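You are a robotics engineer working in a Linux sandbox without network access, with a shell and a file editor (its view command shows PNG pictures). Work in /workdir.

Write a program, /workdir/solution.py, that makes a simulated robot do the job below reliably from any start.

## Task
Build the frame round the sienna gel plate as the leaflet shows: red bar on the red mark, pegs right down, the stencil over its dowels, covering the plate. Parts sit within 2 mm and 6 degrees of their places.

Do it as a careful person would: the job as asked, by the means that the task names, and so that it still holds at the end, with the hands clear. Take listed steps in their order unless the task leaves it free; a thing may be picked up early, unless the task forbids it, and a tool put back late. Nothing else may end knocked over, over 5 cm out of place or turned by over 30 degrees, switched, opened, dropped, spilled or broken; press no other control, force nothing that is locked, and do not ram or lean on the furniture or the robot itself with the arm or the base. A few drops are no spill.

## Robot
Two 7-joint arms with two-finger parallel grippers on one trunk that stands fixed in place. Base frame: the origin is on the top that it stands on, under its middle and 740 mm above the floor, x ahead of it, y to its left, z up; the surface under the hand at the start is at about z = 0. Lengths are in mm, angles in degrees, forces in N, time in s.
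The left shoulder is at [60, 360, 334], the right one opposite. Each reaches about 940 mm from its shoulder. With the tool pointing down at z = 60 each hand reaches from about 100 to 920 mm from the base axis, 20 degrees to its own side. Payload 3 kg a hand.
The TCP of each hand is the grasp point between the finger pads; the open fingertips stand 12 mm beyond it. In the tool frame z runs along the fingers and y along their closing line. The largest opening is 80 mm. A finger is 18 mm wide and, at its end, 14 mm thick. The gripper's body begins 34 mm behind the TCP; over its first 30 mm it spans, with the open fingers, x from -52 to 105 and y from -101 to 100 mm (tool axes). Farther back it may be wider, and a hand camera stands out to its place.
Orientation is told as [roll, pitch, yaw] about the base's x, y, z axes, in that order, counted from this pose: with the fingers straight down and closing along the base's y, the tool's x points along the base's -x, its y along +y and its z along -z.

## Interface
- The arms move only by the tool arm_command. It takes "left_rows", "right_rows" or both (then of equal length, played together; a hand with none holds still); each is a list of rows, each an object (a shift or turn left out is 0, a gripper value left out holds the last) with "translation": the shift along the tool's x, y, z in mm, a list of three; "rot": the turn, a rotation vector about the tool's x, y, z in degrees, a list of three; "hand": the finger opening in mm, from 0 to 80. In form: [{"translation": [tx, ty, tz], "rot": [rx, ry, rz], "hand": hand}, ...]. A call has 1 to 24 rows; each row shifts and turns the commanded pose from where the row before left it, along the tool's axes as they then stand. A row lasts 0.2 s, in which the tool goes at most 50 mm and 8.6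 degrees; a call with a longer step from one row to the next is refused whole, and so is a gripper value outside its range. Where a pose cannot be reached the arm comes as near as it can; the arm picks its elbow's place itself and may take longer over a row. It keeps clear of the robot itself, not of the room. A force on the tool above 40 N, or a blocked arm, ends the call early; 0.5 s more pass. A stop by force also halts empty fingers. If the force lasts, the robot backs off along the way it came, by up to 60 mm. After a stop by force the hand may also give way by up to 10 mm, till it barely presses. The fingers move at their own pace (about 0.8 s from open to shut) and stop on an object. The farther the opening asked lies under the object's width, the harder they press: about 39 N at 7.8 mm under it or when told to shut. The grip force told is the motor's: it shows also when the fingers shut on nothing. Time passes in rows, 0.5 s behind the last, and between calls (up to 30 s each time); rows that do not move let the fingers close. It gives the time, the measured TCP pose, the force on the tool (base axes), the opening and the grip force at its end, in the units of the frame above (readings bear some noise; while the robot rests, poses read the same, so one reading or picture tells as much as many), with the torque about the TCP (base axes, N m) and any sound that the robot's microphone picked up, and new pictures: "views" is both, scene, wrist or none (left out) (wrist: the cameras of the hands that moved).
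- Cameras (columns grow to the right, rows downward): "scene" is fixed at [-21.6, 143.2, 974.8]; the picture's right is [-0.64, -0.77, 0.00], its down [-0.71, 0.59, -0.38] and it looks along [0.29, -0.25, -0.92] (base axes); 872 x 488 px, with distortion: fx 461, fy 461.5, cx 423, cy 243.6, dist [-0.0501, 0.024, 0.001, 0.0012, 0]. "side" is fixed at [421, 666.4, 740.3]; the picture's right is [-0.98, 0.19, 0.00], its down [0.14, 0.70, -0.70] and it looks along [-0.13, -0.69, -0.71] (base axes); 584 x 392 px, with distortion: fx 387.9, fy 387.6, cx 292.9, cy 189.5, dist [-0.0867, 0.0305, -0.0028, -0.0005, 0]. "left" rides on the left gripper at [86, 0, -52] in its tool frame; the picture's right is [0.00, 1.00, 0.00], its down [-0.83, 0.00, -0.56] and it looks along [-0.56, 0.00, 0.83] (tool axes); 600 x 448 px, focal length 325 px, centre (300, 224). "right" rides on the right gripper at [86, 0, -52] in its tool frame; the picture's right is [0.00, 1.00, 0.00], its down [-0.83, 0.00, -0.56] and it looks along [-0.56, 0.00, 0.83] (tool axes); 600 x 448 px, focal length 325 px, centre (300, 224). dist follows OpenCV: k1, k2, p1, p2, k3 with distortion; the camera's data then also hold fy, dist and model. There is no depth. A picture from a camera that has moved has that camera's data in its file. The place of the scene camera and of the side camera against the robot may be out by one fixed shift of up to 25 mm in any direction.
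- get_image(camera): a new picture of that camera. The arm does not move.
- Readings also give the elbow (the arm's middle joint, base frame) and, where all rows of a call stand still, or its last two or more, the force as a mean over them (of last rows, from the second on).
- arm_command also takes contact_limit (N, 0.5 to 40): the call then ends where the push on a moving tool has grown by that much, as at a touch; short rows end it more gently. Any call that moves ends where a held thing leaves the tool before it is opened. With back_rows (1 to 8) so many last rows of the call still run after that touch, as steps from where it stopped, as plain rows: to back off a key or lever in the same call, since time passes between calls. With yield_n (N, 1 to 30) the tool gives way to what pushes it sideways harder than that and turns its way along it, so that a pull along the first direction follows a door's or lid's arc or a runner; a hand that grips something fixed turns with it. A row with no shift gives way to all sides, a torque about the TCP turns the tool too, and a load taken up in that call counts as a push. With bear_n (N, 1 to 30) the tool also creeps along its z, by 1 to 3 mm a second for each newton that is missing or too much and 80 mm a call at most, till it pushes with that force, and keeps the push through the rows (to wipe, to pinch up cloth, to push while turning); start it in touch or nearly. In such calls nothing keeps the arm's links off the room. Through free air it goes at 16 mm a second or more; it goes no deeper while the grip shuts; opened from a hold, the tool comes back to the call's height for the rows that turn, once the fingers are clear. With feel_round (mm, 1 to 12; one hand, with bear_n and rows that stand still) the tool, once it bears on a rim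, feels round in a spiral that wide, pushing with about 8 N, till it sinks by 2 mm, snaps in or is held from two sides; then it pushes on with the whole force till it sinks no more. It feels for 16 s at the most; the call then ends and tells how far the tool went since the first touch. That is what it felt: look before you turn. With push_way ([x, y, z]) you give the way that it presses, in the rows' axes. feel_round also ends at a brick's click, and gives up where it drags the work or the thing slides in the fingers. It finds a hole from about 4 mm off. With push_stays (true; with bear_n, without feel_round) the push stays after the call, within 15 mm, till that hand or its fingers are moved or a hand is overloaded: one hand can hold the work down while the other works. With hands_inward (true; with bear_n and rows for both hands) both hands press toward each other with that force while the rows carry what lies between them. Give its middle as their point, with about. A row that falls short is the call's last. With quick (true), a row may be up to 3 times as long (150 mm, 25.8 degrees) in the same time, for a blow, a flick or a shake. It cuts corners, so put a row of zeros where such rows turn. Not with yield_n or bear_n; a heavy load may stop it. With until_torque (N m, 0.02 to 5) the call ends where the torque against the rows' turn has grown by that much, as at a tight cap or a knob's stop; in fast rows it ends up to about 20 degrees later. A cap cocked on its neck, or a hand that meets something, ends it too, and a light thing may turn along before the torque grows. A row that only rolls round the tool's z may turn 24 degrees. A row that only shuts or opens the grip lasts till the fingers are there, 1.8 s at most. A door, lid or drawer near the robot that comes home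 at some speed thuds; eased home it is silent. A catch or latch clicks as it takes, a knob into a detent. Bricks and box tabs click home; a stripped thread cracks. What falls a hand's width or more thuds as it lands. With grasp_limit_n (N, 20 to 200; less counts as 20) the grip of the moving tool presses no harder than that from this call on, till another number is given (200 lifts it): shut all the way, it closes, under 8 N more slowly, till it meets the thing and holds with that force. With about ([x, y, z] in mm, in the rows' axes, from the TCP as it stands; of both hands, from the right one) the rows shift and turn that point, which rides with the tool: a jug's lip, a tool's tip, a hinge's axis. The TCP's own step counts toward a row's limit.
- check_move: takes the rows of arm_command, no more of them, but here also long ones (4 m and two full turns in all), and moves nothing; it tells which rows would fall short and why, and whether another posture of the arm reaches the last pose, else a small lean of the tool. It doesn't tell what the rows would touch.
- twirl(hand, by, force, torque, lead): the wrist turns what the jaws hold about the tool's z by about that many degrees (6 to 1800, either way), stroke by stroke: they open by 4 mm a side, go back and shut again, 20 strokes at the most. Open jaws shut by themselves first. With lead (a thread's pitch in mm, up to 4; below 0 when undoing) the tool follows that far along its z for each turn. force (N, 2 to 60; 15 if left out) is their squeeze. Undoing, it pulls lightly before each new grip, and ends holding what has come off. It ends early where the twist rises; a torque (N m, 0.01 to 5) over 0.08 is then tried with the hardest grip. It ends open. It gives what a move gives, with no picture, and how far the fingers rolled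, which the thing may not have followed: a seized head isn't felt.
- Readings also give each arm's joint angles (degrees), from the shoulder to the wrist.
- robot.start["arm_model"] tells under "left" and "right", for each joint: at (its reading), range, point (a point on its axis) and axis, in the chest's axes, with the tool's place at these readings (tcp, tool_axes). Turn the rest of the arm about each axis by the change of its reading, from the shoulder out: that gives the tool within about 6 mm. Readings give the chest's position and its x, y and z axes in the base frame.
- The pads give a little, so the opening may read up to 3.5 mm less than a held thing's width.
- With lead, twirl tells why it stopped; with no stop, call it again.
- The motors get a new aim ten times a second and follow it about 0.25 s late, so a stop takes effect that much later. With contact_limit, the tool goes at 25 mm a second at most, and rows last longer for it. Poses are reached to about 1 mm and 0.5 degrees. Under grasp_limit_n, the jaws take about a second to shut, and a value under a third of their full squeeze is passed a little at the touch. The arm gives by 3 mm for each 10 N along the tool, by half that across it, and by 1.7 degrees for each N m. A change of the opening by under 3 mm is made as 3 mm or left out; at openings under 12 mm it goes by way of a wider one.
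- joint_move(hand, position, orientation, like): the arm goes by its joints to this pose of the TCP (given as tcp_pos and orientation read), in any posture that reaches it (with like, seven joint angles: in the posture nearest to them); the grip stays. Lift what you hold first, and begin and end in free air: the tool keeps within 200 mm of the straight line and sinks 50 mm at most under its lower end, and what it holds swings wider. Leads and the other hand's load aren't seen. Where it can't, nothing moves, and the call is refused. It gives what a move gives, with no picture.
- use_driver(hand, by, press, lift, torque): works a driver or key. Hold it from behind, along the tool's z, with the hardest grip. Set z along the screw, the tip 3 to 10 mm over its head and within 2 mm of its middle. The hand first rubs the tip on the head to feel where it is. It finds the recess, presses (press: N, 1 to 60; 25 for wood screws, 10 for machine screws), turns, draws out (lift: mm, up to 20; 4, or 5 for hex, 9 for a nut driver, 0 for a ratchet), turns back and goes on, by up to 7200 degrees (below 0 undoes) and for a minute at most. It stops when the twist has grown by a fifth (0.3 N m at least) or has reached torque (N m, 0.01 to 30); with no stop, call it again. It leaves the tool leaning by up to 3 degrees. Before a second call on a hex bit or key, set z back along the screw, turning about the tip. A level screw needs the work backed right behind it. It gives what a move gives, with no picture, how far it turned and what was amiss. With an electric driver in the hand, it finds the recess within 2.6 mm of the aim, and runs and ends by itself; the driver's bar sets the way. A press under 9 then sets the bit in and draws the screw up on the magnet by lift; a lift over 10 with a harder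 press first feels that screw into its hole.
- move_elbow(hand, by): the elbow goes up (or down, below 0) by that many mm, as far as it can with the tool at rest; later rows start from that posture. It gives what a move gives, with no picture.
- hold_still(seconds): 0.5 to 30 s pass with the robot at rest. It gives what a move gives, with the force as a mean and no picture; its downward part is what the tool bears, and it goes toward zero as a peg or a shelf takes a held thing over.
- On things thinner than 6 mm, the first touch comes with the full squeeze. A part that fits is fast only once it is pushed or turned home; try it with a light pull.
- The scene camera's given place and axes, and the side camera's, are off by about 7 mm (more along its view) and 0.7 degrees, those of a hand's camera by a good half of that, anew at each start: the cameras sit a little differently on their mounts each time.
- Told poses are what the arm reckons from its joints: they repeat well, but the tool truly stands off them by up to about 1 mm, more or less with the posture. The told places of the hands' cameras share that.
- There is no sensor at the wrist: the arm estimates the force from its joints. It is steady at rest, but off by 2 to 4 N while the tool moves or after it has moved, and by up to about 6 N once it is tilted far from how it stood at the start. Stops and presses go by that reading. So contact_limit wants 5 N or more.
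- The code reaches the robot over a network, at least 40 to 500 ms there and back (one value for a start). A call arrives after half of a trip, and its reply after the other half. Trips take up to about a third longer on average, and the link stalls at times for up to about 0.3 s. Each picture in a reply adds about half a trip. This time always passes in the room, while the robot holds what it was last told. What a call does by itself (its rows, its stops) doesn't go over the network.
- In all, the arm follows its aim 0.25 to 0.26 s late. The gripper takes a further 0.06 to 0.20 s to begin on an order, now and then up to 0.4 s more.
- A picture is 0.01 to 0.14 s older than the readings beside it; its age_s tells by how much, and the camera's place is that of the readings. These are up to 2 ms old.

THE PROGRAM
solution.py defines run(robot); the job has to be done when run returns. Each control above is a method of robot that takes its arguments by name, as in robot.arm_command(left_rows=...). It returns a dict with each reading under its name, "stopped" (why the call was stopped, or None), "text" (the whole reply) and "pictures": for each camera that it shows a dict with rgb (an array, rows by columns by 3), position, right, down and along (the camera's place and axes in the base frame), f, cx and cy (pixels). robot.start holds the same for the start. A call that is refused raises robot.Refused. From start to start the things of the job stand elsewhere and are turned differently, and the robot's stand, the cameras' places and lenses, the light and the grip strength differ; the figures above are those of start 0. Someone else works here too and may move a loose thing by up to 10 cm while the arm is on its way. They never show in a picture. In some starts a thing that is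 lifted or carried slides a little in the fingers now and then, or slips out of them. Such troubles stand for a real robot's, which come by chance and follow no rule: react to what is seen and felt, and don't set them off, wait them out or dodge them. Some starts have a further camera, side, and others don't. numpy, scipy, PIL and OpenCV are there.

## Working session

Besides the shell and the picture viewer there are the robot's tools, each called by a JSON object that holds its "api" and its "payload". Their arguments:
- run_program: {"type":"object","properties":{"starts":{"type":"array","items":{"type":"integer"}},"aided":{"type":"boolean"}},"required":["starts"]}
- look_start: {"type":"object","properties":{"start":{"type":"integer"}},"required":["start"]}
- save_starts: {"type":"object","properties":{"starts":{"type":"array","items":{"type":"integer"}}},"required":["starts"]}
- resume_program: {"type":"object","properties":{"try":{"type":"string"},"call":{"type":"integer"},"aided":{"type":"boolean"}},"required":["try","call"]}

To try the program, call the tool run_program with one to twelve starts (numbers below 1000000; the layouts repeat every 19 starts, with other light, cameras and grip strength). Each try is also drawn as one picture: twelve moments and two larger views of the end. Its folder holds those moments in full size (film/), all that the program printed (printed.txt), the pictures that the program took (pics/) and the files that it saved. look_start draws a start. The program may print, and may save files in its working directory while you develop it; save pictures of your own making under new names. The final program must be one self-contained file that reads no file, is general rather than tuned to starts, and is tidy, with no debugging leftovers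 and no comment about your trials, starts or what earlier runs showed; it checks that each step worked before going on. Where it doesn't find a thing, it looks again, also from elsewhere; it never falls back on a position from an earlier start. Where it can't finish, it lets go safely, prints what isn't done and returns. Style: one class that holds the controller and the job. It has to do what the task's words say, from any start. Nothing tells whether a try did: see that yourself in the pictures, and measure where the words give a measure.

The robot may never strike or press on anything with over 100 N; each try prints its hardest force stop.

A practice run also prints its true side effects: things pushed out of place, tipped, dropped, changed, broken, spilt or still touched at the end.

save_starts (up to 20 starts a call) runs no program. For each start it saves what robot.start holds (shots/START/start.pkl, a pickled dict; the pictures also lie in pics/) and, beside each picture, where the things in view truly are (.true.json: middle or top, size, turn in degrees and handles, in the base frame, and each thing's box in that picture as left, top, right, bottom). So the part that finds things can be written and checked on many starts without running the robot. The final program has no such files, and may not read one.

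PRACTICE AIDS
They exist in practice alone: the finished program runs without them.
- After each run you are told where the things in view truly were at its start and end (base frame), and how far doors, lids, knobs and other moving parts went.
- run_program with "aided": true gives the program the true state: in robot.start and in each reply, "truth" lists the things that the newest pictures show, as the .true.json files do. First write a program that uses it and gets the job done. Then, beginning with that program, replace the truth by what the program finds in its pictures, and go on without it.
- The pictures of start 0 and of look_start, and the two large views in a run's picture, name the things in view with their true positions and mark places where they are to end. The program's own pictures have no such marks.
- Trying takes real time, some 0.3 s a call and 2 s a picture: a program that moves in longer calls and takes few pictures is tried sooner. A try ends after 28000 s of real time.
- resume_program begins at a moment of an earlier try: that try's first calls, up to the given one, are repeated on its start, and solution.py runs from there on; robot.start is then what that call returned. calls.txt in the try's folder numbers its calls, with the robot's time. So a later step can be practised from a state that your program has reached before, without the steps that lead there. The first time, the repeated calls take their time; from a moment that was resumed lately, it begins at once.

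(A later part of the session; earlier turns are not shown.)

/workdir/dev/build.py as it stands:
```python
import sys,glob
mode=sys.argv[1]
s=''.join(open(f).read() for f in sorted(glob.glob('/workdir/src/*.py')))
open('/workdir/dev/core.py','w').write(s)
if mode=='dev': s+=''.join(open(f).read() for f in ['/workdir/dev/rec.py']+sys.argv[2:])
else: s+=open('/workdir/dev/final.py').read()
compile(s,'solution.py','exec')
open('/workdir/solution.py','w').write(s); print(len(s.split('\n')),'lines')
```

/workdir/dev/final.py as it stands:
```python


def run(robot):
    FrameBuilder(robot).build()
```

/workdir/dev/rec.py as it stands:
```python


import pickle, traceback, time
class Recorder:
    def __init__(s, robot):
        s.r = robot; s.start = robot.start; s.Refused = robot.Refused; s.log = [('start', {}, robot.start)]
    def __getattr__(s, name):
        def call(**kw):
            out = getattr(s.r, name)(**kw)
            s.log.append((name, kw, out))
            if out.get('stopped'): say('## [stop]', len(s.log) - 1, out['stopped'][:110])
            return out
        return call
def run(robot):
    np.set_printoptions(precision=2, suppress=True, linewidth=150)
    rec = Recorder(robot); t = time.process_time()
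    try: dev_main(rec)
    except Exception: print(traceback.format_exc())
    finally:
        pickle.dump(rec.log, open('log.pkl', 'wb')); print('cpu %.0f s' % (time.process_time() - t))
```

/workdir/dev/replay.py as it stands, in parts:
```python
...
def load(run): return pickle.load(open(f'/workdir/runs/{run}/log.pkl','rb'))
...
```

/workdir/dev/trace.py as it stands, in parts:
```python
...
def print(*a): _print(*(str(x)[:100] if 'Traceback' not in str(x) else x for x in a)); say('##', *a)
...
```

```bash
cd /workdir && sed -n 15,60p runs/056_start144/calls.txt | tr '\n' ';'; echo; ls runs/056_start144/pics | head -30 | tr '\n' ' '; echo; python - <<'E'
import json,glob
for f in sorted(glob.glob('runs/056_start144/pics/*.json'))[:22]:
    d=json.load(open(f)); print(f.split('/')[-1], {k:(v if not isinstance(v,list) else [round(x,2) for x in v]) for k,v in d.items() if k in('position','along','time_s')})
E
cat dev/told.py | head -30
```

```text
15 29.9 s arm_command;16 39.2 s arm_command;17 41.2 s joint_move;18 41.4 s check_move;19 43.5 s arm_command;20 44.9 s arm_command;21 52.5 s check_move;22 58.4 s arm_command;23 59.1 s arm_command;24 60.5 s arm_command;25 62.3 s arm_command;26 64.3 s arm_command;27 65.8 s arm_command;28 66.9 s arm_command;29 68.5 s arm_command;30 68.6 s check_move;31 74.0 s arm_command;32 75.0 s arm_command;33 76.4 s arm_command;34 78.0 s arm_command;35 79.6 s arm_command;36 81.7 s arm_command;37 84.3 s joint_move;38 84.4 s check_move;39 87.6 s arm_command;40 89.0 s arm_command;41 93.0 s arm_command;42 94.6 s joint_move;43 94.7 s check_move;44 100.3 s arm_command;45 102.3 s arm_command;46 103.7 s arm_command;47 105.8 s arm_command;48 107.8 s arm_command;49 109.6 s arm_command;50 111.2 s arm_command;51 112.6 s arm_command;52 114.6 s arm_command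;53 115.4 s arm_command;54 117.0 s arm_command;55 118.4 s arm_command;56 123.8 s arm_command;57 127.6 s arm_command;58 129.0 s arm_command;59 130.6 s arm_command;60 132.2 s arm_command;
000_left.json 000_left.png 000_right.json 000_right.png 000_scene.json 000_scene.png 000_side.json 000_side.png 005_right.json 005_right.png 007_right.json 007_right.png 013_left.json 013_left.png 019_right.json 019_right.png 025_left.json 025_left.png 032_left.json 032_left.png 036_left.json 036_left.png 043_left.json 043_left.png 052_right.json 052_right.png 060_left.json 060_left.png 064_left.json 064_left.png 
000_left.json {'position': [465.6, 257.2, 340.0], 'along': [0.56, 0.0, -0.83]}
000_right.json {'position': [490.1, -262.2, 401.3], 'along': [0.56, -0.0, -0.83]}
000_scene.json {'position': [108.6, 233.7, 1018.6], 'along': [0.14, -0.34, -0.93]}
000_side.json {'position': [401.3, 908.3, 1018.4], 'along': [-0.08, -0.66, -0.75]}
005_right.json {'position': [331.7, -39.8, 340.3], 'along': [0.01, 0.01, -1.0]}
007_right.json {'position': [329.8, 8.7, 290.4], 'along': [0.01, -0.0, -1.0]}
013_left.json {'position': [329.3, 8.6, 289.5], 'along': [0.0, -0.0, -1.0]}
019_right.json {'position': [346.3, -270.9, 339.4], 'along': [0.0, -0.0, -1.0]}
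025_left.json {'position': [344.6, 289.9, 339.2], 'along': [0.0, -0.0, -1.0]}
032_left.json {'position': [487.9, -155.1, 152.2], 'along': [-0.56, -0.07, -0.83]}
036_left.json {'position': [489.2, -156.6, 94.8], 'along': [-0.56, -0.06, -0.83]}
043_left.json {'position': [316.1, -175.6, 151.8], 'along': [0.56, 0.07, -0.83]}
052_right.json {'position': [402.8, -165.1, 280.3], 'along': [0.0, -0.0, -1.0]}
060_left.json {'position': [445.5, -146.6, 152.1], 'along': [-0.56, -0.08, -0.83]}
064_left.json {'position': [445.0, -147.9, 88.1], 'along': [-0.55, -0.07, -0.83]}
070_left.json {'position': [406.6, -81.2, 113.3], 'along': [-0.56, -0.0, -0.83]}
078_left.json {'position': [405.3, -80.7, 159.0], 'along': [-0.56, 0.0, -0.83]}
082_left.json {'position': [334.6, 9.3, 249.4], 'along': [0.0, 0.0, -1.0]}
089_right.json {'position': [472.3, 185.1, 153.7], 'along': [-0.56, -0.01, -0.83]}
092_right.json {'position': [472.5, 186.9, 88.8], 'along': [-0.56, -0.02, -0.83]}
098_right.json {'position': [408.0, 98.5, 113.2], 'along': [-0.57, -0.0, -0.82]}
106_right.json {'position': [407.6, 100.4, 161.0], 'along': [-0.56, -0.0, -0.83]}
"""views of a final-build run, rebuilt from its pics with the help of a dev run on the same start"""
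import sys,json; sys.path.insert(0,'/workdir/dev')
from replay import *
from scipy.optimize import least_squares
def cam(p):
    T=np.eye(4); T[:3,:3]=Rotation.from_matrix(np.c_[p['right'],p['down'],p['along']]).as_matrix(); T[:3,3]=p['position']; return T
def mapping(b,log,hand):
    pairs=[]
    for n,k,r in log:
        if hand in r.get('pictures',{}): b.state=r; pairs.append((b.tool(hand),cam(r['pictures'][hand])))
    M=frame(*CAMERA_PLACE,-CAMERA_LEAN,0,90)
    f=lambda x:np.hstack([np.hstack(gap(frame(*x[:6])@t@M@frame(*x[6:]),c))*[1,1,1,3,3,3] for t,c in pairs])
    s=least_squares(f,np.zeros(12)); print(hand,s.x,np.abs(s.fun).max())
    return frame(*s.x[:6]),M@frame(*s.x[6:])
def view_of(b,run,i,hand,A,B,opening):
    p=json.load(open(f'/workdir/runs/{run}/pics/{i:03d}_{hand}.json')); tool=inv(A)@cam(p)@inv(B)
    img=cv2.imread(f'/workdir/runs/{run}/pics/{i:03d}_{hand}.png')[...,::-1]
    return SimpleNamespace(hand=hand,tool=tool,camera=tool@b.mounts[hand],opening=opening,focal=p['f'],centre=np.array([p['cx'],p['cy']])-.5,image=cv2.GaussianBlur(img.astype(np.float32),(0,0),.7))
```

```bash
cd /workdir && grep -l "force on the tool\|\[stop\]" runs/0[3-5]*/trace.txt | wc -l; grep -h "\[stop\]" runs/04[2-9]*/trace.txt runs/05*/trace.txt | sed 's/[0-9]\+ stopped in row [0-9]\+//' | cut -c1-110 | sort | uniq -c | sort -rn | head; cat dev/trace.py | head -80
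```

```text
49
     19 ## [stop]  (left hand): it sank and bears again, or is held from two sides; the commanded pose is now th
     12 ## [stop]  (left hand): the held thing left the tool; the commanded pose is now the measured one
     12 ## [stop]  (left hand): the force on the tool changed by as much as was asked; the commanded pose now li
      8 ## [stop]  (right hand): the force on the tool changed by as much as was asked; the commanded pose now 
      5 ## [stop]  (right hand): the held thing left the tool; the commanded pose is now the measured one
      4 ## [stop]  (left hand): the force on the tool changed by as much as was asked; the commanded pose now l
      2 ## [stop]  (right hand): the force on the tool changed by as much as was asked; the commanded pose now l
      1 ## [stop] 673 stopped (left hand): the held thing left the tool; the commanded pose is now the measured one
      1 ## [stop]  (right hand): the arm was blocked (forearm on something outside); the commanded pose is now t
      1 ## [stop]  (right hand): it sank and bears again, or is held from two sides; the commanded pose is now t

import functools, sys, copy
OUT = open('trace.txt', 'w'); CASES = []
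def say(*a): OUT.write(" ".join(map(str, a)) + "\n"); OUT.flush()
def P(T): return '(%.1f %.1f %.1f|z %.2f %.2f %.2f|x%.0f)' % (*T[:3, 3], *T[:3, 2], heading(T[:3, 0]))
def V(v): return '[%s]' % ' '.join('%.1f' % x for x in v)
def tilt(T): return np.degrees(np.arccos(min(1, abs(T[2, 2]))))
def name_of(m): return next((k for k, v in KINDS.items() if v is m), 'base' if len(m.points) > 500 else 'fingers')
def wrap(name, after):
    f = getattr(FrameBuilder, name)
    @functools.wraps(f)
    def g(self, *a, **k):
        if name in ('fit_load', 'measure', 'grasp', 'take', 'survey', 'plan'):
            CASES.append((name, len(self.robot.log) - 1, copy.deepcopy({k: v for k, v in vars(self).items() if k not in ('robot', 'state')}), copy.deepcopy([x for x in a[:2] if not hasattr(x, 'image') and not isinstance(x, list)])))
        r = f(self, *a, **k); caller = sys._getframe(1).f_code.co_name
        t = after(self, r, caller, *a, **k)
        if t: say('%4d %4.0fs %s: %s' % (len(self.robot.log) - 1, self.state['time_s'], name, t))
        return r
    setattr(FrameBuilder, name, g)
def truths(self, kind, pose, limit=1.6):
    c = [t for t in self.state.get('truth', []) if kind.split()[0] in t['name'] and 'tilt' in t]
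    mid = placed(pose, (0, 47, 0) if kind == 'stencil' else (0, 0, 0))
    t = min(c, key=lambda t: norm(np.array(t['centre']) - mid), default=None)
    if not t: return ''
    tt = min(t['tilt'], 180 - t['tilt']); e = mid - t['centre']
    return ' ERR%s t%.0f/%s%s' % (V(e), tilt(pose), tt, ' !!' if np.abs(e).max() > limit or abs(tt - tilt(pose)) > 2.6 else '')
def on_fit(self, r, caller, model, guess, *a, **k):
    d = np.hstack(gap(guess, r[0]))
    if caller in ('hand_over', 'grasp') or caller in ('track_base', 'seat') and (r[1] < .6 or norm(d[:3]) > 2):
        return '%s %s q%.2f %s%s' % (caller, name_of(model), r[1], V(d), ' !!' if r[1] < .45 else '')
wrap('fit', on_fit)
wrap('fit_load', lambda s, r, c, v: '%s held %s w%.1f%s' % (s.load.kind, P(s.load.pose), v.opening, truths(s, s.load.kind, r[1])))
FITS = []
wrap('fit_loose', lambda s, r, c, m, g, *a: c in ('look_again', '<listcomp>') and FITS.append((r[1], 'q%.2f %s%s' % (r[1], P(r[0]), truths(s, name_of(m), r[0], 2)))))
def flush(s, *a, **k):
    t = FITS and 'hover %s' % max(FITS)[1]; FITS.clear(); return t
wrap('look_again', lambda s, r, c, h, part, spread: '%s %s q%.2f%s' % (part.kind, P(part.pose), (max(FITS)[0], FITS.clear())[0], truths(s, part.kind, part.pose, 2.2)))
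wrap('refit_widely', lambda s, r, c, m, p, q, v: c == 'look_again' and r[1] > q and 'q%.2f->%.2f %s !!' % (q, r[1], P(r[0])))
wrap('nudge', lambda s, r, c, h, slot, seat, side, b: c == 'confirm' and '%s %s side %d !!' % (h, slot.kind, side))
wrap('take', lambda *a, **k: None)
wrap('note_parts', lambda s, r, c, v, *a: ' '.join('%s%.2f(%.0f,%.0f,%.0f)' % (p.kind[:4], p.merit, *p.pose[:3, 3]) for p in s.parts))
wrap('reaches', lambda s, r, c, h, g: not r and '%s NO %s %s' % (h, ' '.join(P(x) for x in g), s.robot.log[-1][2]['text'][:140].replace('\n', ' ')))
wrap('plan', lambda s, r, c, p, *a: '%s %s -> ' % (p.kind, P(p.pose)) + ('%s cost %.1f open %d grip %s put %s%s' % (r.hand, r.cost, r.width + r.spare, P(r.grip), P(r.put), ' !!' * int(r.cost > 4)) if r else 'none !!'))
wrap('grasp', lambda s, r, c, h, *a: '%s w%.1f f%.0f held %s' % (h, s.opening(h), s.state[h + '_grip_force'], P(s.load.pose)))
wrap('push_down', lambda s, r, c, h, g, *a: 'short %.1f off %s%s' % (r, V(gap(g, s.tool(h))[0]), ' !!' * int(r > 1.2)))
wrap('measure', lambda s, r, c, h, slot: r and '%s err mean %s max %.1f base %s%s%s' % (slot.kind, V(r[1].mean(0)), np.abs(r[1]).max(), V(s.base[:3, 3]), truths(s, slot.kind, r[0]), ' !!' * int(np.abs(r[1]).max() > 1.6)))
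wrap('ways_round', lambda s, r, c, h, g: r[0] and ' '.join(V(x) for x in r[0]))
wrap('in_reach', lambda s, r, c, h, w: c == '<genexpr>' and not r and 'via NO %s %s !!' % (h, s.robot.log[-1][2]['text'][:110].replace('\n', ' ')))
wrap('recover', lambda s, r, c: flush(s) or 'done')
_print = print
def print(*a): _print(*(str(x)[:100] if 'Traceback' not in str(x) else x for x in a)); say('##', *a)
def dev_main(robot):
    try: FrameBuilder(robot).build()
    finally:
        L = [r for n, k, r in robot.log if 'right_elbow' in r]; y = min(r['right_elbow'][1] for r in L); j = max(r[h + '_joint angles'][3] for r in L for h in HANDS)
        say('elbow y %.0f j4 %.0f joint_moves %d%s' % (y, j, sum(n == 'joint_move' for n, k, r in robot.log), ' !!' * int(y < -470 or j > 168)))
        pickle.dump(CASES, open('cases.pkl', 'wb'))
wrap('shove', lambda s, r, c, p: '%s -> %s %s %s !!' % (p.kind, r, P(p.pose), truths(s, p.kind, p.pose)))
```

```bash
cd /workdir && cat > solution.py <<'E'
def run(robot):
    s = robot.start
    print(s['stopped']); print(s['text'][:900])
E
```

```text
(no output)
```

{"api": "resume_program", "payload": {"try": "runs/056_start144", "call": 26, "aided": true}}

```text
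start 144: the program ran to its end; ended at 64 s after 0 calls; force stops 0; side effects: gf side is still touched; picture: runs/058_start144/film.png
truly, at the start (base frame, mm): dark side bar middle [385.0, 183.0, 22.0], turned -88.0 degrees; dark side bar middle [403.0, -167.0, 22.0], turned 97.0 degrees; pale front bar middle [385.0, -227.0, 20.0], turned 1.0 degrees; red back bar middle [385.0, -287.0, 20.0], turned -1.0 degrees; yellow peg middle [245.0, -167.0, 30.0], turned -90.0 degrees; yellow peg middle [245.0, -217.0, 30.0], turned -90.0 degrees; yellow peg middle [245.0, -267.0, 30.0], turned -90.0 degrees; yellow peg middle [245.0, -317.0, 30.0], turned -90.0 degrees; register dowel middle [214.0, 154.0, 30.0], turned -22.0 degrees; register dowel middle [234.0, 292.0, 30.0], turned -59.0 degrees; framed pebble stencil middle [403.0, 301.0, 19.0], turned 99.0 degrees; frame leaflet middle [620.0, 8.0, 133.0], turned -90.0 degrees; frame project board middle [355.0, 8.0, 16.0], turned -90.0 degrees; gel plate base middle [320.0, 8.0, 26.0], turned -90.0 degrees; spotted cloth middle [332.0, 521.0, 15.0], its own corners [[468.0, 591.0, 1.0], [253.0, 601.0, 1.0], [205.0, 443.0, 1.0], [448.0, 453.0, 2.0]], 38% lying open
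truly, at the end (base frame, mm): dark side bar middle [385.0, 183.0, 22.0], turned -88.0 degrees; dark side bar middle [360.0, -160.0, 22.0], turned 97.0 degrees; pale front bar middle [385.0, -227.0, 20.0], turned 1.0 degrees; red back bar middle [385.0, -287.0, 20.0], turned -1.0 degrees; yellow peg middle [245.0, -167.0, 30.0], turned -90.0 degrees; yellow peg middle [245.0, -217.0, 30.0], turned -90.0 degrees; yellow peg middle [245.0, -267.0, 30.0], turned -90.0 degrees; yellow peg middle [245.0, -317.0, 30.0], turned -90.0 degrees; register dowel middle [214.0, 154.0, 30.0], turned -22.0 degrees; register dowel middle [234.0, 292.0, 30.0], turned -59.0 degrees; framed pebble stencil middle [403.0, 301.0, 19.0], turned 99.0 degrees; frame project board middle [355.0, 8.0, 16.0], turned -90.0 degrees; gel plate base middle [320.0, 8.0, 26.0], turned -90.0 degrees; frame leaflet middle [620.0, 8.0, 133.0], turned -90.0 degrees; teal t-shirt middle [329.0, -496.0, 32.0], its own corners (two of the hem, then the upper outer ends) [[241.0, -504.0, 2.0], [314.0, -491.0, 1.0], [374.0, -594.0, 1.0], [270.0, -420.0, 1.0]], the middle of its top edge [416.0, -519.0, 2.0], 21% lying open
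None
time_s: 64.3
left_tcp_pos: [403.9, -166.9, 43.1]
left_orientation: [0.2, 0.1, -173.0]
left_force: [-1.1, 0.3, 1.9]
left_wrist_torque: [0.06, -0.19, 0.05]
left_grip_width: 37.9
left_grip_force: 0.1
left_joint angles: [33.7, 42.4, 23.6, 107.1, -27.4, 36.0, -98.7]
left_elbow: [264.8, 183.0, 516.0]
right_tcp_pos: [480.6, -479.9, 330.1]
right_orientation: [-0.3, 0.1, -19.9]
right_force: [-0.2, -1.0, 0.2]
right_wrist_torque: [0.03, 0.06, 0.02]
right_grip_width: 80.0
right_grip_force: 0.1
right_joint angles: [-18.6, -18.8, 2.6, 139.0, 0.7, 59.9, 3.4]
right_elbow: [38.9, -349.0, 660.0]
left joints allow a turn about the tool's z of: [130.0, -270.0]
chest position: [-0.0, -0.1, 334.1]
chest axes: [[1.0, 0.0, 0.0], [0.0, 1.0, 0.0], [0.0, 0.0, 1.0]]
```

{"api": "resume_program", "payload": {"try": "runs/056_start144", "call": 27, "aided": true}}

```text
start 144: the program ran to its end; ended at 66 s after 0 calls; force stops 0; side effects: gf side is still touched; picture: runs/059_start144/film.png
truly, at the start (base frame, mm): dark side bar middle [385.0, 183.0, 22.0], turned -88.0 degrees; dark side bar middle [403.0, -167.0, 22.0], turned 97.0 degrees; pale front bar middle [385.0, -227.0, 20.0], turned 1.0 degrees; red back bar middle [385.0, -287.0, 20.0], turned -1.0 degrees; yellow peg middle [245.0, -167.0, 30.0], turned -90.0 degrees; yellow peg middle [245.0, -217.0, 30.0], turned -90.0 degrees; yellow peg middle [245.0, -267.0, 30.0], turned -90.0 degrees; yellow peg middle [245.0, -317.0, 30.0], turned -90.0 degrees; register dowel middle [214.0, 154.0, 30.0], turned -22.0 degrees; register dowel middle [234.0, 292.0, 30.0], turned -59.0 degrees; framed pebble stencil middle [403.0, 301.0, 19.0], turned 99.0 degrees; frame leaflet middle [620.0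, 8.0, 133.0], turned -90.0 degrees; frame project board middle [355.0, 8.0, 16.0], turned -90.0 degrees; gel plate base middle [320.0, 8.0, 26.0], turned -90.0 degrees; spotted cloth middle [332.0, 521.0, 15.0], its own corners [[468.0, 591.0, 1.0], [253.0, 601.0, 1.0], [205.0, 443.0, 1.0], [448.0, 453.0, 2.0]], 38% lying open
truly, at the end (base frame, mm): dark side bar middle [385.0, 183.0, 22.0], turned -88.0 degrees; dark side bar middle [360.0, -160.0, 22.0], turned 97.0 degrees; pale front bar middle [385.0, -227.0, 20.0], turned 1.0 degrees; red back bar middle [385.0, -287.0, 20.0], turned -1.0 degrees; yellow peg middle [245.0, -167.0, 30.0], turned -90.0 degrees; yellow peg middle [245.0, -217.0, 30.0], turned -90.0 degrees; yellow peg middle [245.0, -267.0, 30.0], turned -90.0 degrees; yellow peg middle [245.0, -317.0, 30.0], turned -90.0 degrees; register dowel middle [214.0, 154.0, 30.0], turned -22.0 degrees; register dowel middle [234.0, 292.0, 30.0], turned -59.0 degrees; framed pebble stencil middle [403.0, 301.0, 19.0], turned 99.0 degrees; frame project board middle [355.0, 8.0, 16.0], turned -90.0 degrees; gel plate base middle [320.0, 8.0, 26.0], turned -90.0 degrees; frame leaflet middle [620.0, 8.0, 133.0], turned -90.0 degrees; teal t-shirt middle [329.0, -496.0, 32.0], its own corners (two of the hem, then the upper outer ends) [[241.0, -504.0, 2.0], [314.0, -491.0, 1.0], [374.0, -594.0, 1.0], [270.0, -420.0, 1.0]], the middle of its top edge [416.0, -519.0, 2.0], 21% lying open
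stopped in row 5 (left hand): the force on the tool changed by as much as was asked; the commanded pose now lies on the row's line, as far along as the tool got
time_s: 65.8
left_tcp_pos: [403.5, -167.4, 42.9]
left_orientation: [-0.7, 0.3, -173.2]
left_force: [-1.3, 1.0, -0.4]
left_wrist_torque: [-0.14, -0.18, 0.03]
left_grip_width: 38.0
left_grip_force: 0.3
left_joint angles: [34.2, 42.6, 23.5, 106.4, -27.6, 37.3, -98.6]
left_elbow: [264.8, 181.0, 515.0]
right_tcp_pos: [480.6, -479.9, 330.1]
right_orientation: [-0.3, 0.1, -19.9]
right_force: [-0.2, -0.9, 0.1]
right_wrist_torque: [0.03, 0.09, 0.03]
right_grip_width: 80.0
right_grip_force: 0.1
right_joint angles: [-18.6, -18.8, 2.6, 139.0, 0.7, 59.9, 3.4]
right_elbow: [38.9, -349.0, 660.0]
left joints allow a turn about the tool's z of: [130.0, -260.0]
chest position: [-0.0, -0.1, 334.1]
chest axes: [[1.0, 0.0, 0.0], [0.0, 1.0, 0.0], [0.0, 0.0, 1.0]]
stopped in row 5 (left hand): the force on the tool changed by as much as was asked; the commanded pose now lies on the row's line, as far along as
```

```bash
cd /workdir && python - <<'E'
import re,json,glob
L=[l.split() for l in open('runs/056_start144/calls.txt')]
t=[float(l[1]) for l in L]
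out=[]
for i,l in enumerate(L):
    d=t[i]-(t[i-1] if i else 0)
    out.append('%s:%s%.1f'%(l[0],{'arm_command':'','joint_move':'J','check_move':'c','move_elbow':'E'}.get(l[3],l[3]),d))
print(' '.join(out))
print(' '.join('%s%s(%d,%d,%d)'%(f.split('/')[-1][:3],f.split('_')[-1][0],*json.load(open(f))['position']) for f in sorted(glob.glob('runs/056_start144/pics/*.json'))[4:]))
E
cat > solution.py <<'E'
def run(robot):
    s = robot.start
    print(s['stopped']); print(s['text'][:260])
E
```

```text
1:1.0 2:J1.4 3:3.2 4:1.4 5:3.3 6:1.4 7:1.8 8:J2.7 9:3.9 10:2.2 11:1.6 12:J1.7 13:c0.1 14:2.8 15:1.4 16:9.3 17:J2.0 18:c0.2 19:2.1 20:1.4 21:c7.6 22:5.9 23:0.7 24:1.4 25:1.8 26:2.0 27:1.5 28:1.1 29:1.6 30:c0.1 31:5.4 32:1.0 33:1.4 34:1.6 35:1.6 36:2.1 37:J2.6 38:c0.1 39:3.2 40:1.4 41:4.0 42:J1.6 43:c0.1 44:5.6 45:2.0 46:1.4 47:2.1 48:2.0 49:1.8 50:1.6 51:1.4 52:2.0 53:0.8 54:1.6 55:1.4 56:5.4 57:3.8 58:1.4 59:1.6 60:1.6 61:5.4 62:0.8 63:1.4 64:1.6 65:J3.0 66:c0.1 67:5.9 68:2.0 69:1.4 70:1.8 71:2.0 72:1.8 73:1.5 74:1.4 75:2.0 76:0.8 77:1.6 78:1.3 79:5.4 80:4.0 81:1.6 82:1.6 83:1.6 84:5.5 85:0.8 86:1.4 87:1.6 88:J2.3 89:c0.1 90:6.5 91:2.3 92:2.2 93:1.8 94:1.8 95:1.7 96:1.3 97:1.4 98:3.2 99:0.8 100:1.6 101:1.4 102:5.4 103:1.8 104:1.0 105:1.6 106:2.0 107:1.0 108:2.0 109:3.0 110:2.0 111:1.5 112:4.5 113:1.4 114:c0.6 115:5.8 116:0.8 117:1.4 118:1.7 119:1.8 120:1.8 121:1.1 122:1.3 123:3.3 124:0.7 125:1.7 126:1.3 127:5.5 128:1.7 129:1.0 130:1.6 131:2.0 132:1.0 133:2.0 134:3.2 135:2.0 136:1.6 137:4.5 138:1.4 139:c0.8 140:4.8 141:1.4 142:1.3 143:1.8 144:2.0 145:1.3 146:1.3 147:c0.2 148:5.4 149:1.0 150:0.7 151:1.7 152:1.6 153:1.2 154:1.0 155:1.4 156:1.4 157:1.4 158:1.4 159:1.4 160:1.4 161:1.4 162:1.4 163:1.4 164:1.4 165:1.4 166:1.4 167:1.4 168:1.4 169:1.4 170:1.0 171:1.4 172:1.6 173:1.5 174:4.5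 175:1.4 176:c0.8 177:4.8 178:1.4 179:1.3 180:2.0 181:1.8 182:1.3 183:1.4 184:c0.1 185:2.0 186:0.8 187:1.6 188:1.8 189:1.2 190:1.0 191:1.3 192:1.4 193:1.4 194:1.4 195:1.4 196:1.4 197:1.4 198:1.4 199:1.4 200:1.4 201:1.4 202:1.4 203:1.4 204:1.4 205:1.4 206:1.4 207:1.2 208:1.4 209:1.6 210:1.6 211:4.6 212:1.4 213:c0.6 214:6.5 215:1.9 216:1.4 217:1.8 218:2.0 219:1.3 220:1.4 221:c0.1 222:4.4 223:0.8 224:1.6 225:1.8 226:1.4 227:1.0 228:1.4 229:1.4 230:1.4 231:1.4 232:1.3 233:1.5 234:1.3 235:1.4 236:1.4 237:1.4 238:1.4 239:1.4 240:1.4 241:1.4 242:1.4 243:1.0 244:1.4 245:1.6 246:1.6 247:3.3 248:1.4 249:c0.6 250:4.8 251:1.4 252:1.3 253:2.0 254:1.8 255:1.3 256:1.4 257:c0.1 258:1.8 259:1.0 260:1.6 261:2.5 262:E2.8 263:J5.7 264:c0.1 265:3.2 266:1.4 267:2.8 268:J1.3 269:c0.1 270:5.6 271:2.1 272:1.7 273:1.8 274:1.9 275:1.4 276:1.4 277:c0.1 278:0.8 279:1.2 280:1.2 281:1.2 282:0.9 283:1.0 284:1.2 285:1.4 286:1.4 287:2.0 288:1.2 289:1.1 290:1.2 291:1.2 292:1.2 293:1.2 294:0.8 295:2.0 296:1.3 297:2.2 298:1.2 299:1.2 300:3.0 301:1.0 302:E1.6 303:J5.4 304:c0.1 305:2.2 306:0.8 307:1.6 308:1.9 309:1.2 310:1.0 311:1.4 312:1.4 313:1.4 314:1.4 315:1.4 316:1.4 317:1.4 318:1.4 319:1.4 320:1.4 321:1.4 322:1.4 323:1.4 324:1.4 325:1.3 326:1.4 327:1.4 328:1.2 329:1.6 330:1.6 331:1.6 332:4.5 333:1.4 334:c0.8 335:4.8 336:1.4 337:1.4 338:1.9 339:2.0 340:1.2 341:1.4 342:c0.1 343:5.4 344:0.8 345:0.8 346:1.6 347:1.8 348:1.2 349:1.0 350:1.4 351:1.3 352:1.4 353:1.4 354:1.4 355:1.4 356:1.4 357:1.4 358:1.4 359:1.4 360:1.4 361:1.4 362:1.4 363:1.4 364:1.2 365:1.4 366:1.6 367:1.6 368:4.5 369:1.3 370:c0.8 371:6.0 372:1.4 373:1.3 374:2.0 375:1.8 376:1.4 377:1.4 378:c0.1 379:4.8 380:0.8 381:1.6 382:1.8 383:1.2 384:1.0 385:1.4 386:1.4 387:1.3 388:1.4 389:1.4 390:1.4 391:1.4 392:1.4 393:1.4 394:1.4 395:1.4 396:1.4 397:1.4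 398:1.4 399:1.2 400:1.4 401:1.6 402:1.6 403:4.5 404:1.4 405:c0.9 406:4.9 407:1.5 408:2.7 409:2.0 410:1.8 411:1.9 412:1.4 413:2.1 414:0.8 415:3.2 416:1.9 417:1.6 418:c0.2 419:5.4 420:1.0 421:1.4 422:2.0 423:2.0 424:1.8 425:1.9 426:1.4 427:4.5 428:0.7 429:1.6 430:2.5 431:1.2 432:1.0 433:1.4 434:1.4 435:1.4 436:1.4 437:1.4 438:1.4 439:1.3 440:1.4 441:1.4 442:1.4 443:1.4 444:1.4 445:1.2 446:16.8 447:0.8 448:1.0 449:1.4 450:1.4 451:1.4 452:1.2 453:7.0 454:0.8 455:1.0 456:1.4 457:1.4 458:1.1 459:1.4 460:1.4 461:1.4 462:1.2 463:1.4 464:1.6 465:1.6 466:3.2 467:1.4 468:1.9 469:J1.8
005r(331,-39,340) 007r(329,8,290) 013l(329,8,289) 019r(346,-270,339) 025l(344,289,339) 032l(487,-155,152) 036l(489,-156,94) 043l(316,-175,151) 052r(402,-165,280) 060l(445,-146,152) 064l(445,-147,88) 070l(406,-81,113) 078l(405,-80,159) 082l(334,9,249) 089r(472,185,153) 092r(472,186,88) 098r(408,98,113) 106r(407,100,161) 110r(335,9,250) 117l(471,-288,150) 120l(471,-287,84) 126l(383,95,120) 139l(384,-29,169) 141l(334,9,249) 146l(472,-224,149) 149l(471,-223,85) 155l(255,94,122) 167l(255,-28,168) 169l(333,8,249) 173l(245,-78,166) 176l(245,-78,100) 184l(384,185,134) 207l(382,186,167) 210l(333,9,250) 213l(288,-139,165) 216l(287,-140,101) 223l(298,-6,136) 247l(297,-6,167) 249l(333,8,249) 253l(263,-197,189) 256l(262,-197,122) 262l(255,168,156) 286l(258,168,190) 288l(334,8,250) 291l(289,-239,166) 294l(288,-240,101) 307r(317,-226,280) 312l(216,-290,142) 316l(216,-288,78) 328l(435,114,113) 338r(435,-145,153) 350r(385,-169,139) 375r(385,-170,167) 378r(336,9,250) 381r(236,70,161) 384r(238,71,95) 391r(408,-114,130) 413r(407,-116,167) 415r(336,8,250) 418r(278,218,161) 422r(279,218,96) 428r(429,-26,130) 450r(427,-28,166) 452r(336,7,250) 455r(371,207,145) 458r(372,208,80) 470r(276,301,144) 473r(275,301,79) 478r(358,-76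,134) 516r(383,-77,174) 518r(336,8,250)
```

{"api": "resume_program", "payload": {"try": "runs/056_start144", "call": 468}}

```text
start 144: the program ran to its end; ended at 849 s after 0 calls; force stops 1, the hardest at 49 N; side effects: pressed on wallx- with the arm or base; picture: runs/060_start144/film.png
truly, at the start (base frame, mm): dark side bar middle [385.0, 183.0, 22.0], turned -88.0 degrees; dark side bar middle [403.0, -167.0, 22.0], turned 97.0 degrees; pale front bar middle [385.0, -227.0, 20.0], turned 1.0 degrees; red back bar middle [385.0, -287.0, 20.0], turned -1.0 degrees; yellow peg middle [245.0, -167.0, 30.0], turned -90.0 degrees; yellow peg middle [245.0, -217.0, 30.0], turned -90.0 degrees; yellow peg middle [245.0, -267.0, 30.0], turned -90.0 degrees; yellow peg middle [245.0, -317.0, 30.0], turned -90.0 degrees; register dowel middle [214.0, 154.0, 30.0], turned -22.0 degrees; register dowel middle [234.0, 292.0, 30.0], turned -59.0 degrees; framed pebble stencil middle [403.0, 301.0, 19.0], turned 99.0 degrees; frame leaflet middle [620.0, 8.0, 133.0], turned -90.0 degrees; frame project board middle [355.0, 8.0, 16.0], turned -90.0 degrees; gel plate base middle [320.0, 8.0, 26.0], turned -90.0 degrees; spotted cloth middle [332.0, 521.0, 15.0], its own corners [[468.0, 591.0, 1.0], [253.0, 601.0, 1.0], [205.0, 443.0, 1.0], [448.0, 453.0, 2.0]], 38% lying open
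truly, at the end (base frame, mm): dark side bar middle [304.0, 95.0, 31.0], turned -92.0 degrees; dark side bar middle [297.0, -84.0, 31.0], turned 88.0 degrees; pale front bar middle [237.0, 8.0, 32.0], turned 88.0 degrees; red back bar middle [364.0, 3.0, 32.0], turned 88.0 degrees; yellow peg middle [368.0, 93.0, 34.0], turned -93.0 degrees; yellow peg middle [233.0, -82.0, 34.0], turned -93.0 degrees; yellow peg middle [240.0, 98.0, 34.0], turned -78.0 degrees; yellow peg middle [375.0, 210.0, 19.0], turned -145.0 degrees; register dowel middle [201.0, 155.0, 30.0], turned -24.0 degrees; register dowel middle [226.0, 293.0, 30.0], turned -61.0 degrees; framed pebble stencil middle [396.0, 295.0, 19.0], turned 97.0 degrees; frame project board middle [336.0, 4.0, 16.0], turned -92.0 degrees; gel plate base middle [300.0, 6.0, 26.0], turned -92.0 degrees; frame leaflet middle [620.0, 8.0, 133.0], turned -90.0 degrees; spotted cloth middle [332.0, 521.0, 15.0], its own corners [[468.0, 591.0, 1.0], [253.0, 601.0, 1.0], [205.0, 443.0, 1.0], [448.0, 453.0, 2.0]], 38% lying open
None
time_s: 848.7
left_tcp_pos: [479.7, 499.6, 330.1]
left_orientation: [-0.1, 0.0, 19.9]
left_force: [-0.8, 2.2, -1.8]
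left_wrist_torque: [-0.24, -0.06, 0.07]
left_grip_width: 40.0
left_grip_force: 0.1
left_joint angles: [-1.6, -18.6, -15.9, 138.2, -5.7, 59.9, 6.
```

{"api": "resume_program", "payload": {"try": "runs/056_start144", "call": 266}}

```text
start 144: the program ran to its end; ended at 495 s after 0 calls; force stops 0; side effects: none; picture: runs/061_start144/film.png
truly, at the start (base frame, mm): dark side bar middle [385.0, 183.0, 22.0], turned -88.0 degrees; dark side bar middle [403.0, -167.0, 22.0], turned 97.0 degrees; pale front bar middle [385.0, -227.0, 20.0], turned 1.0 degrees; red back bar middle [385.0, -287.0, 20.0], turned -1.0 degrees; yellow peg middle [245.0, -167.0, 30.0], turned -90.0 degrees; yellow peg middle [245.0, -217.0, 30.0], turned -90.0 degrees; yellow peg middle [245.0, -267.0, 30.0], turned -90.0 degrees; yellow peg middle [245.0, -317.0, 30.0], turned -90.0 degrees; register dowel middle [214.0, 154.0, 30.0], turned -22.0 degrees; register dowel middle [234.0, 292.0, 30.0], turned -59.0 degrees; framed pebble stencil middle [403.0, 301.0, 19.0], turned 99.0 degrees; frame leaflet middle [620.0, 8.0, 133.0], turned -90.0 degrees; frame project board middle [355.0, 8.0, 16.0], turned -90.0 degrees; gel plate base middle [320.0, 8.0, 26.0], turned -90.0 degrees; spotted cloth middle [332.0, 521.0, 15.0], its own corners [[468.0, 591.0, 1.0], [253.0, 601.0, 1.0], [205.0, 443.0, 1.0], [448.0, 453.0, 2.0]], 38% lying open
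truly, at the end (base frame, mm): dark side bar middle [383.0, 51.0, 41.0], turned -118.0 degrees; dark side bar middle [305.0, -122.0, 33.0], turned 62.0 degrees; pale front bar middle [290.0, -16.0, 55.0], turned 62.0 degrees; red back bar middle [404.0, -71.0, 36.0], turned 63.0 degrees; yellow peg middle [444.0, -127.0, 19.0], turned 118.0 degrees; yellow peg middle [234.0, -216.0, 30.0], turned -91.0 degrees; yellow peg middle [233.0, -266.0, 30.0], turned -91.0 degrees; yellow peg middle [232.0, -316.0, 30.0], turned -91.0 degrees; register dowel middle [208.0, 156.0, 30.0], turned -23.0 degrees; register dowel middle [230.0, 294.0, 30.0], turned -60.0 degrees; framed pebble stencil middle [399.0, 300.0, 19.0], turned 99.0 degrees; gel plate base middle [311.0, 8.0, 26.0], turned -91.0 degrees; frame project board middle [346.0, 8.0, 16.0], turned -91.0 degrees; teal t-shirt middle [329.0, -496.0, 32.0], its own corners (two of the hem, then the upper outer ends) [[241.0, -504.0, 2.0], [314.0, -491.0, 1.0], [374.0, -594.0, 1.0], [270.0, -420.0, 1.0]], the middle of its top edge [416.0, -519.0, 2.0], 21% lying open; spotted cloth middle [332.0, 521.0, 15.0], its own corners [[468.0, 591.0, 1.0], [253.0, 601.0, 1.0], [205.0, 443.0, 1.0], [448.0, 453.0, 2.0]], 38% lying open; frame leaflet middle [620.0, 8.0, 133.0], turned -90.0 degrees
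None
time_s: 495.0
left_tcp_pos: [479.8, 500.1, 329.9]
left_orientation: [0.0, 0.1, 20.2]
left_force: [-0.6, 1.3, -1.8]
left_mean force: [-0.62, 1.22, -1.8]
left_wrist_torque: [-0.1, -0.15, -0.01]
left_grip_width: 8.0
left_grip_force: 0.0
left_joint angles: [-0.5,
```

```bash
cd /workdir && cat dev/mont.py; P=runs/056_start144/pics; python dev/mont.py 3 0.7 $P/307_right.png $P/316_left.png $P/328_left.png $P/338_right.png $P/478_left.png $P/516_left.png; ls runs/056_start144/film
```

```text
import cv2,numpy as np,sys
def mont(ims,cols,out,scale=1.0):
    ims=[cv2.resize(i,None,fx=scale,fy=scale,interpolation=cv2.INTER_CUBIC if scale>1 else cv2.INTER_AREA) if scale!=1 else i for i in ims]
    h=max(i.shape[0] for i in ims);w=max(i.shape[1] for i in ims)
    rows=(len(ims)+cols-1)//cols
    M=np.zeros((rows*h,cols*w,3),np.uint8)
    for k,i in enumerate(ims):
        if i.ndim==2:i=cv2.cvtColor(i,cv2.COLOR_GRAY2BGR)
        M[k//cols*h:k//cols*h+i.shape[0],k%cols*w:k%cols*w+i.shape[1]]=i
    cv2.imwrite(out,M)
if __name__=='__main__':
    cols=int(sys.argv[1]);sc=float(sys.argv[2])
    ims=[]
    for f in sys.argv[3:]:
        i=cv2.imread(f)
        if 'left' in f or 'right' in f: i=i[::-1,::-1].copy()
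        cv2.putText(i,f.split('/')[-1][:-4],(4,14),0,0.45,(0,255,255),1)
        ims.append(i)
    mont(ims,cols,'/tmp/m.png',sc)
00_0s.png
01_45s.png
02_74s.png
03_113s.png
04_150s.png
05_212s.png
06_267s.png
07_375s.png
08_468s.png
09_645s.png
10_753s.png
11_858s.png[ WARN:0@0.046] global loadsave.cpp:275 findDecoder imread_('runs/056_start144/pics/478_left.png'): can't open/read file: check file path/integrity
Traceback (most recent call last):
  File "/workdir/dev/mont.py", line 16, in <module>
    if 'left' in f or 'right' in f: i=i[::-1,::-1].copy()
                                      ~^^^^^^^^^^^
TypeError: 'NoneType' object is not subscriptable
```

```bash
cd /workdir; python dev/build.py final; ls runs/056_start144/pics/*.png | sed 's/.*\///' | tr '\n' ' '; echo; grep -H "\[stop\]" runs/0*/trace.txt | grep -v "as much as was asked\|held thing left\|it sank" | cut -c1-230 | sed 's/runs\///; s/\/trace.txt//' | head -40
```

```text
1492 lines
000_left.png 000_right.png 000_scene.png 000_side.png 005_right.png 007_right.png 013_left.png 019_right.png 025_left.png 032_left.png 036_left.png 043_left.png 052_right.png 060_left.png 064_left.png 070_left.png 078_left.png 082_left.png 089_right.png 092_right.png 098_right.png 106_right.png 110_right.png 117_left.png 120_left.png 126_left.png 139_left.png 141_left.png 146_left.png 149_left.png 155_left.png 167_left.png 169_left.png 173_left.png 176_left.png 184_left.png 207_left.png 210_left.png 213_left.png 216_left.png 223_left.png 247_left.png 249_left.png 253_left.png 256_left.png 262_left.png 286_left.png 288_left.png 291_left.png 294_left.png 307_right.png 312_left.png 316_left.png 328_left.png 338_right.png 350_right.png 375_right.png 378_right.png 381_right.png 384_right.png 391_right.png 413_right.png 415_right.png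 418_right.png 422_right.png 428_right.png 450_right.png 452_right.png 455_right.png 458_right.png 470_right.png 473_right.png 478_right.png 516_right.png 518_right.png 
025_start10:##    [stop] stopped in row 3 (left hand): the force on the tool passed its limit at 47 N (the readings are from after the 
026_start10:## [stop] 261 stopped in row 11 (right hand): the arm was blocked; the commanded pose is now the measured one
026_start18:## [stop] 326 stopped in row 20 (right hand): the arm was blocked; the commanded pose is now the measured one
026_start18:## [stop] 327 stopped in row 3 (right hand): the arm was blocked (forearm on something outside); the commanded pose is now t
026_start18:## [stop] 328 stopped in row 6 (right hand): the arm was blocked (forearm on something outside); the commanded pose is now t
026_start18:## [stop] 329 stopped in row 3 (right hand): the arm was blocked (forearm on something outside); the commanded pose is now t
026_start18:## [stop] 330 stopped in row 5 (right hand): the arm was blocked (forearm on something outside); the commanded pose is now t
026_start18:## [stop] 331 stopped in row 5 (right hand): the arm was blocked (forearm on something outside); the commanded pose is now t
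028_start2:## [stop] 57 stopped in row 10 (right hand): the force on the tool passed its limit at 40 N (the readings are from after th
029_start4:## [stop] 364 stopped in row 17 (right hand): the arm was blocked; the commanded pose is now the measured one
029_start4:## [stop] 366 stopped in row 3 (right hand): the arm was blocked (forearm on something outside); the commanded pose is now t
029_start4:## [stop] 374 stopped in row 18 (right hand): the arm was blocked; the commanded pose is now the measured one
029_start4:## [stop] 375 stopped (right hand): the arm was blocked; the commanded pose is now the measured one
030_start7:## [stop] 34 stopped in row 19 (left hand): the force on the tool passed its limit at 40 N (the readings are from after the
031_start33:## [stop] 727 stopped (left hand): the arm was blocked (hand on something outside); the commanded pose is now the measured o
031_start33:## [stop] 729 stopped (left hand): the arm was blocked (hand on something outside); the commanded pose is now the measured o
031_start33:## [stop] 731 stopped (left hand): the arm was blocked; the commanded pose is now the measured one
031_start33:## [stop] 733 stopped (left hand): the arm was blocked; the commanded pose is now the measured one
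031_start33:## [stop] 735 stopped (left hand): the arm was blocked (hand on something outside); the commanded pose is now the measured o
031_start33:## [stop] 737 stopped (left hand): the arm was blocked; the commanded pose is now the measured one
031_start33:## [stop] 739 stopped (left hand): the arm was blocked; the commanded pose is now the measured one
031_start33:## [stop] 741 stopped (left hand): the arm was blocked; the commanded pose is now the measured one
031_start33:## [stop] 743 stopped (left hand): the arm was blocked; the commanded pose is now the measured one
031_start33:## [stop] 745 stopped (left hand): the arm was blocked (hand on something outside); the commanded pose is now the measured o
031_start33:## [stop] 747 stopped (left hand): the arm was blocked; the commanded pose is now the measured one
031_start33:## [stop] 749 stopped (left hand): the arm was blocked; the commanded pose is now the measured one
031_start33:## [stop] 751 stopped (left hand): the arm was blocked (hand on something outside); the commanded pose is now the measured o
031_start33:## [stop] 753 stopped (left hand): the arm was blocked; the commanded pose is now the measured one
034_start19:## [stop] 35 stopped in row 3 (left hand): the force on the tool passed its limit at 41 N (the readings are from after the 
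034_start19:## [stop] 82 stopped in row 4 (left hand): the force on the tool passed its limit at 41 N (the readings are from after the 
042_start46:## [stop] 45 stopped in row 4 (right hand): the arm was blocked (forearm on something outside); the commanded pose is now t
042_start51:## [stop] 183 stopped in row 4 (left hand): the force on the tool passed its limit at 41 N (the readings are from after the 
```

```bash
cd /workdir && P=runs/056_start144/pics; python dev/mont.py 3 0.75 $P/316_left.png $P/328_left.png $P/338_right.png $P/473_right.png $P/478_right.png $P/516_right.png; for x in 042_start51:183 030_start7:34 028_start2:57 034_start19:35; do grep -v note_parts runs/${x%:*}/trace.txt | grep -B3 -A2 "\[stop\] ${x#*:} " | cut -c1-190; echo; done
```

```text
## [stop] 157 stopped in row 3 (left hand): it sank and bears again, or is held from two sides; the commanded pose is now th
 167  352s push_down: short 6.1 off [0.1 0.0 6.2] !!
 172  362s measure: peg err mean [-0.1 -1.7 10.3] max 10.7 base [319.4 8.0 23.6] ERR[0.5 1.9 -7.7] t3/10 !! !!
## [stop] 183 stopped in row 4 (left hand): the force on the tool passed its limit at 41 N (the readings are from after the 
 194  395s push_down: short 0.8 off [0.6 0.3 0.8]
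 198  403s measure: peg err mean [-0.2 -1.1 -0.2] max 1.2 base [319.6 7.4 23.8] ERR[-0.4 -0.5 -1.0] t2/2

  24   62s look_again: side bar (385.2 -166.5 21.5|z -0.00 -0.00 1.00|x178) q0.85 ERR[0.2 0.5 -0.5] t0/0
  28   70s grasp: left w19.3 f28 held (0.3 0.0 15.2|z -0.01 0.00 -1.00|x180)
  32   76s fit_load: side bar held (0.2 0.1 14.4|z -0.01 0.00 -1.00|x0) w19.2 ERR[-0.5 0.5 -1.1] t0/0
## [stop] 34 stopped in row 19 (left hand): the force on the tool passed its limit at 40 N (the readings are from after the
  41  100s measure: side bar err mean [0.4 -0.1 0.0] max 0.4 base [320.3 8.4 24.1] ERR[0.5 0.4 -0.3] t0/0
  44  104s plan: side bar (370.4 173.8 21.5|z -0.00 0.00 1.00|x176) -> right cost 0.5 open 38 grip (370.4 173.8 36.0|z 0.00 -0.00 -1.00|x-4) put (320.4 98.4 45.1|z 0.00 -0.00 -1.00|x-0)

  50  139s look_again: side bar (384.9 182.8 21.6|z -0.00 0.00 1.00|x2) q0.70 ERR[-0.1 -0.2 -0.4] t0/0
  51  141s grasp: right w19.1 f31 held (-0.6 0.0 15.3|z 0.01 -0.00 -1.00|x0)
  55  148s fit_load: side bar held (-0.8 -0.1 15.6|z 0.01 -0.00 -1.00|x-0) w19.1 ERR[-0.4 0.3 -0.1] t0/0
## [stop] 57 stopped in row 10 (right hand): the force on the tool passed its limit at 40 N (the readings are from after th
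  63  168s measure: side bar err mean [-1.3 0.2 1.5] max 2.9 base [320.0 8.2 24.3] ERR[-0.2 0.3 0.3] t1/1 !!
## Fitting a side bar: the side bar does not sit right down

   6  428s measure: red bar err mean [0.7 -0.1 5.5] max 6.6 base [320.5 8.6 24.3] ERR[-4.4 0.5 0.8] t1/28 !! !!
  14  450s nudge: right red bar side 1 !!
  17  459s measure: red bar err mean [-0.3 -1.9 3.9] max 9.3 base [319.8 8.6 24.4] ERR[-0.5 0.7 0.7] t27/27 !!
## [stop] 35 stopped in row 3 (left hand): the force on the tool passed its limit at 41 N (the readings are from after the 
  43  509s push_down: short 5.1 off [-0.3 -0.7 5.2] !!
  47  520s measure: red bar err mean [0.1 -0.1 4.0] max 8.8 base [320.8 7.6 24.3] ERR[-0.4 -0.3 0.7] t24/24 !!
```

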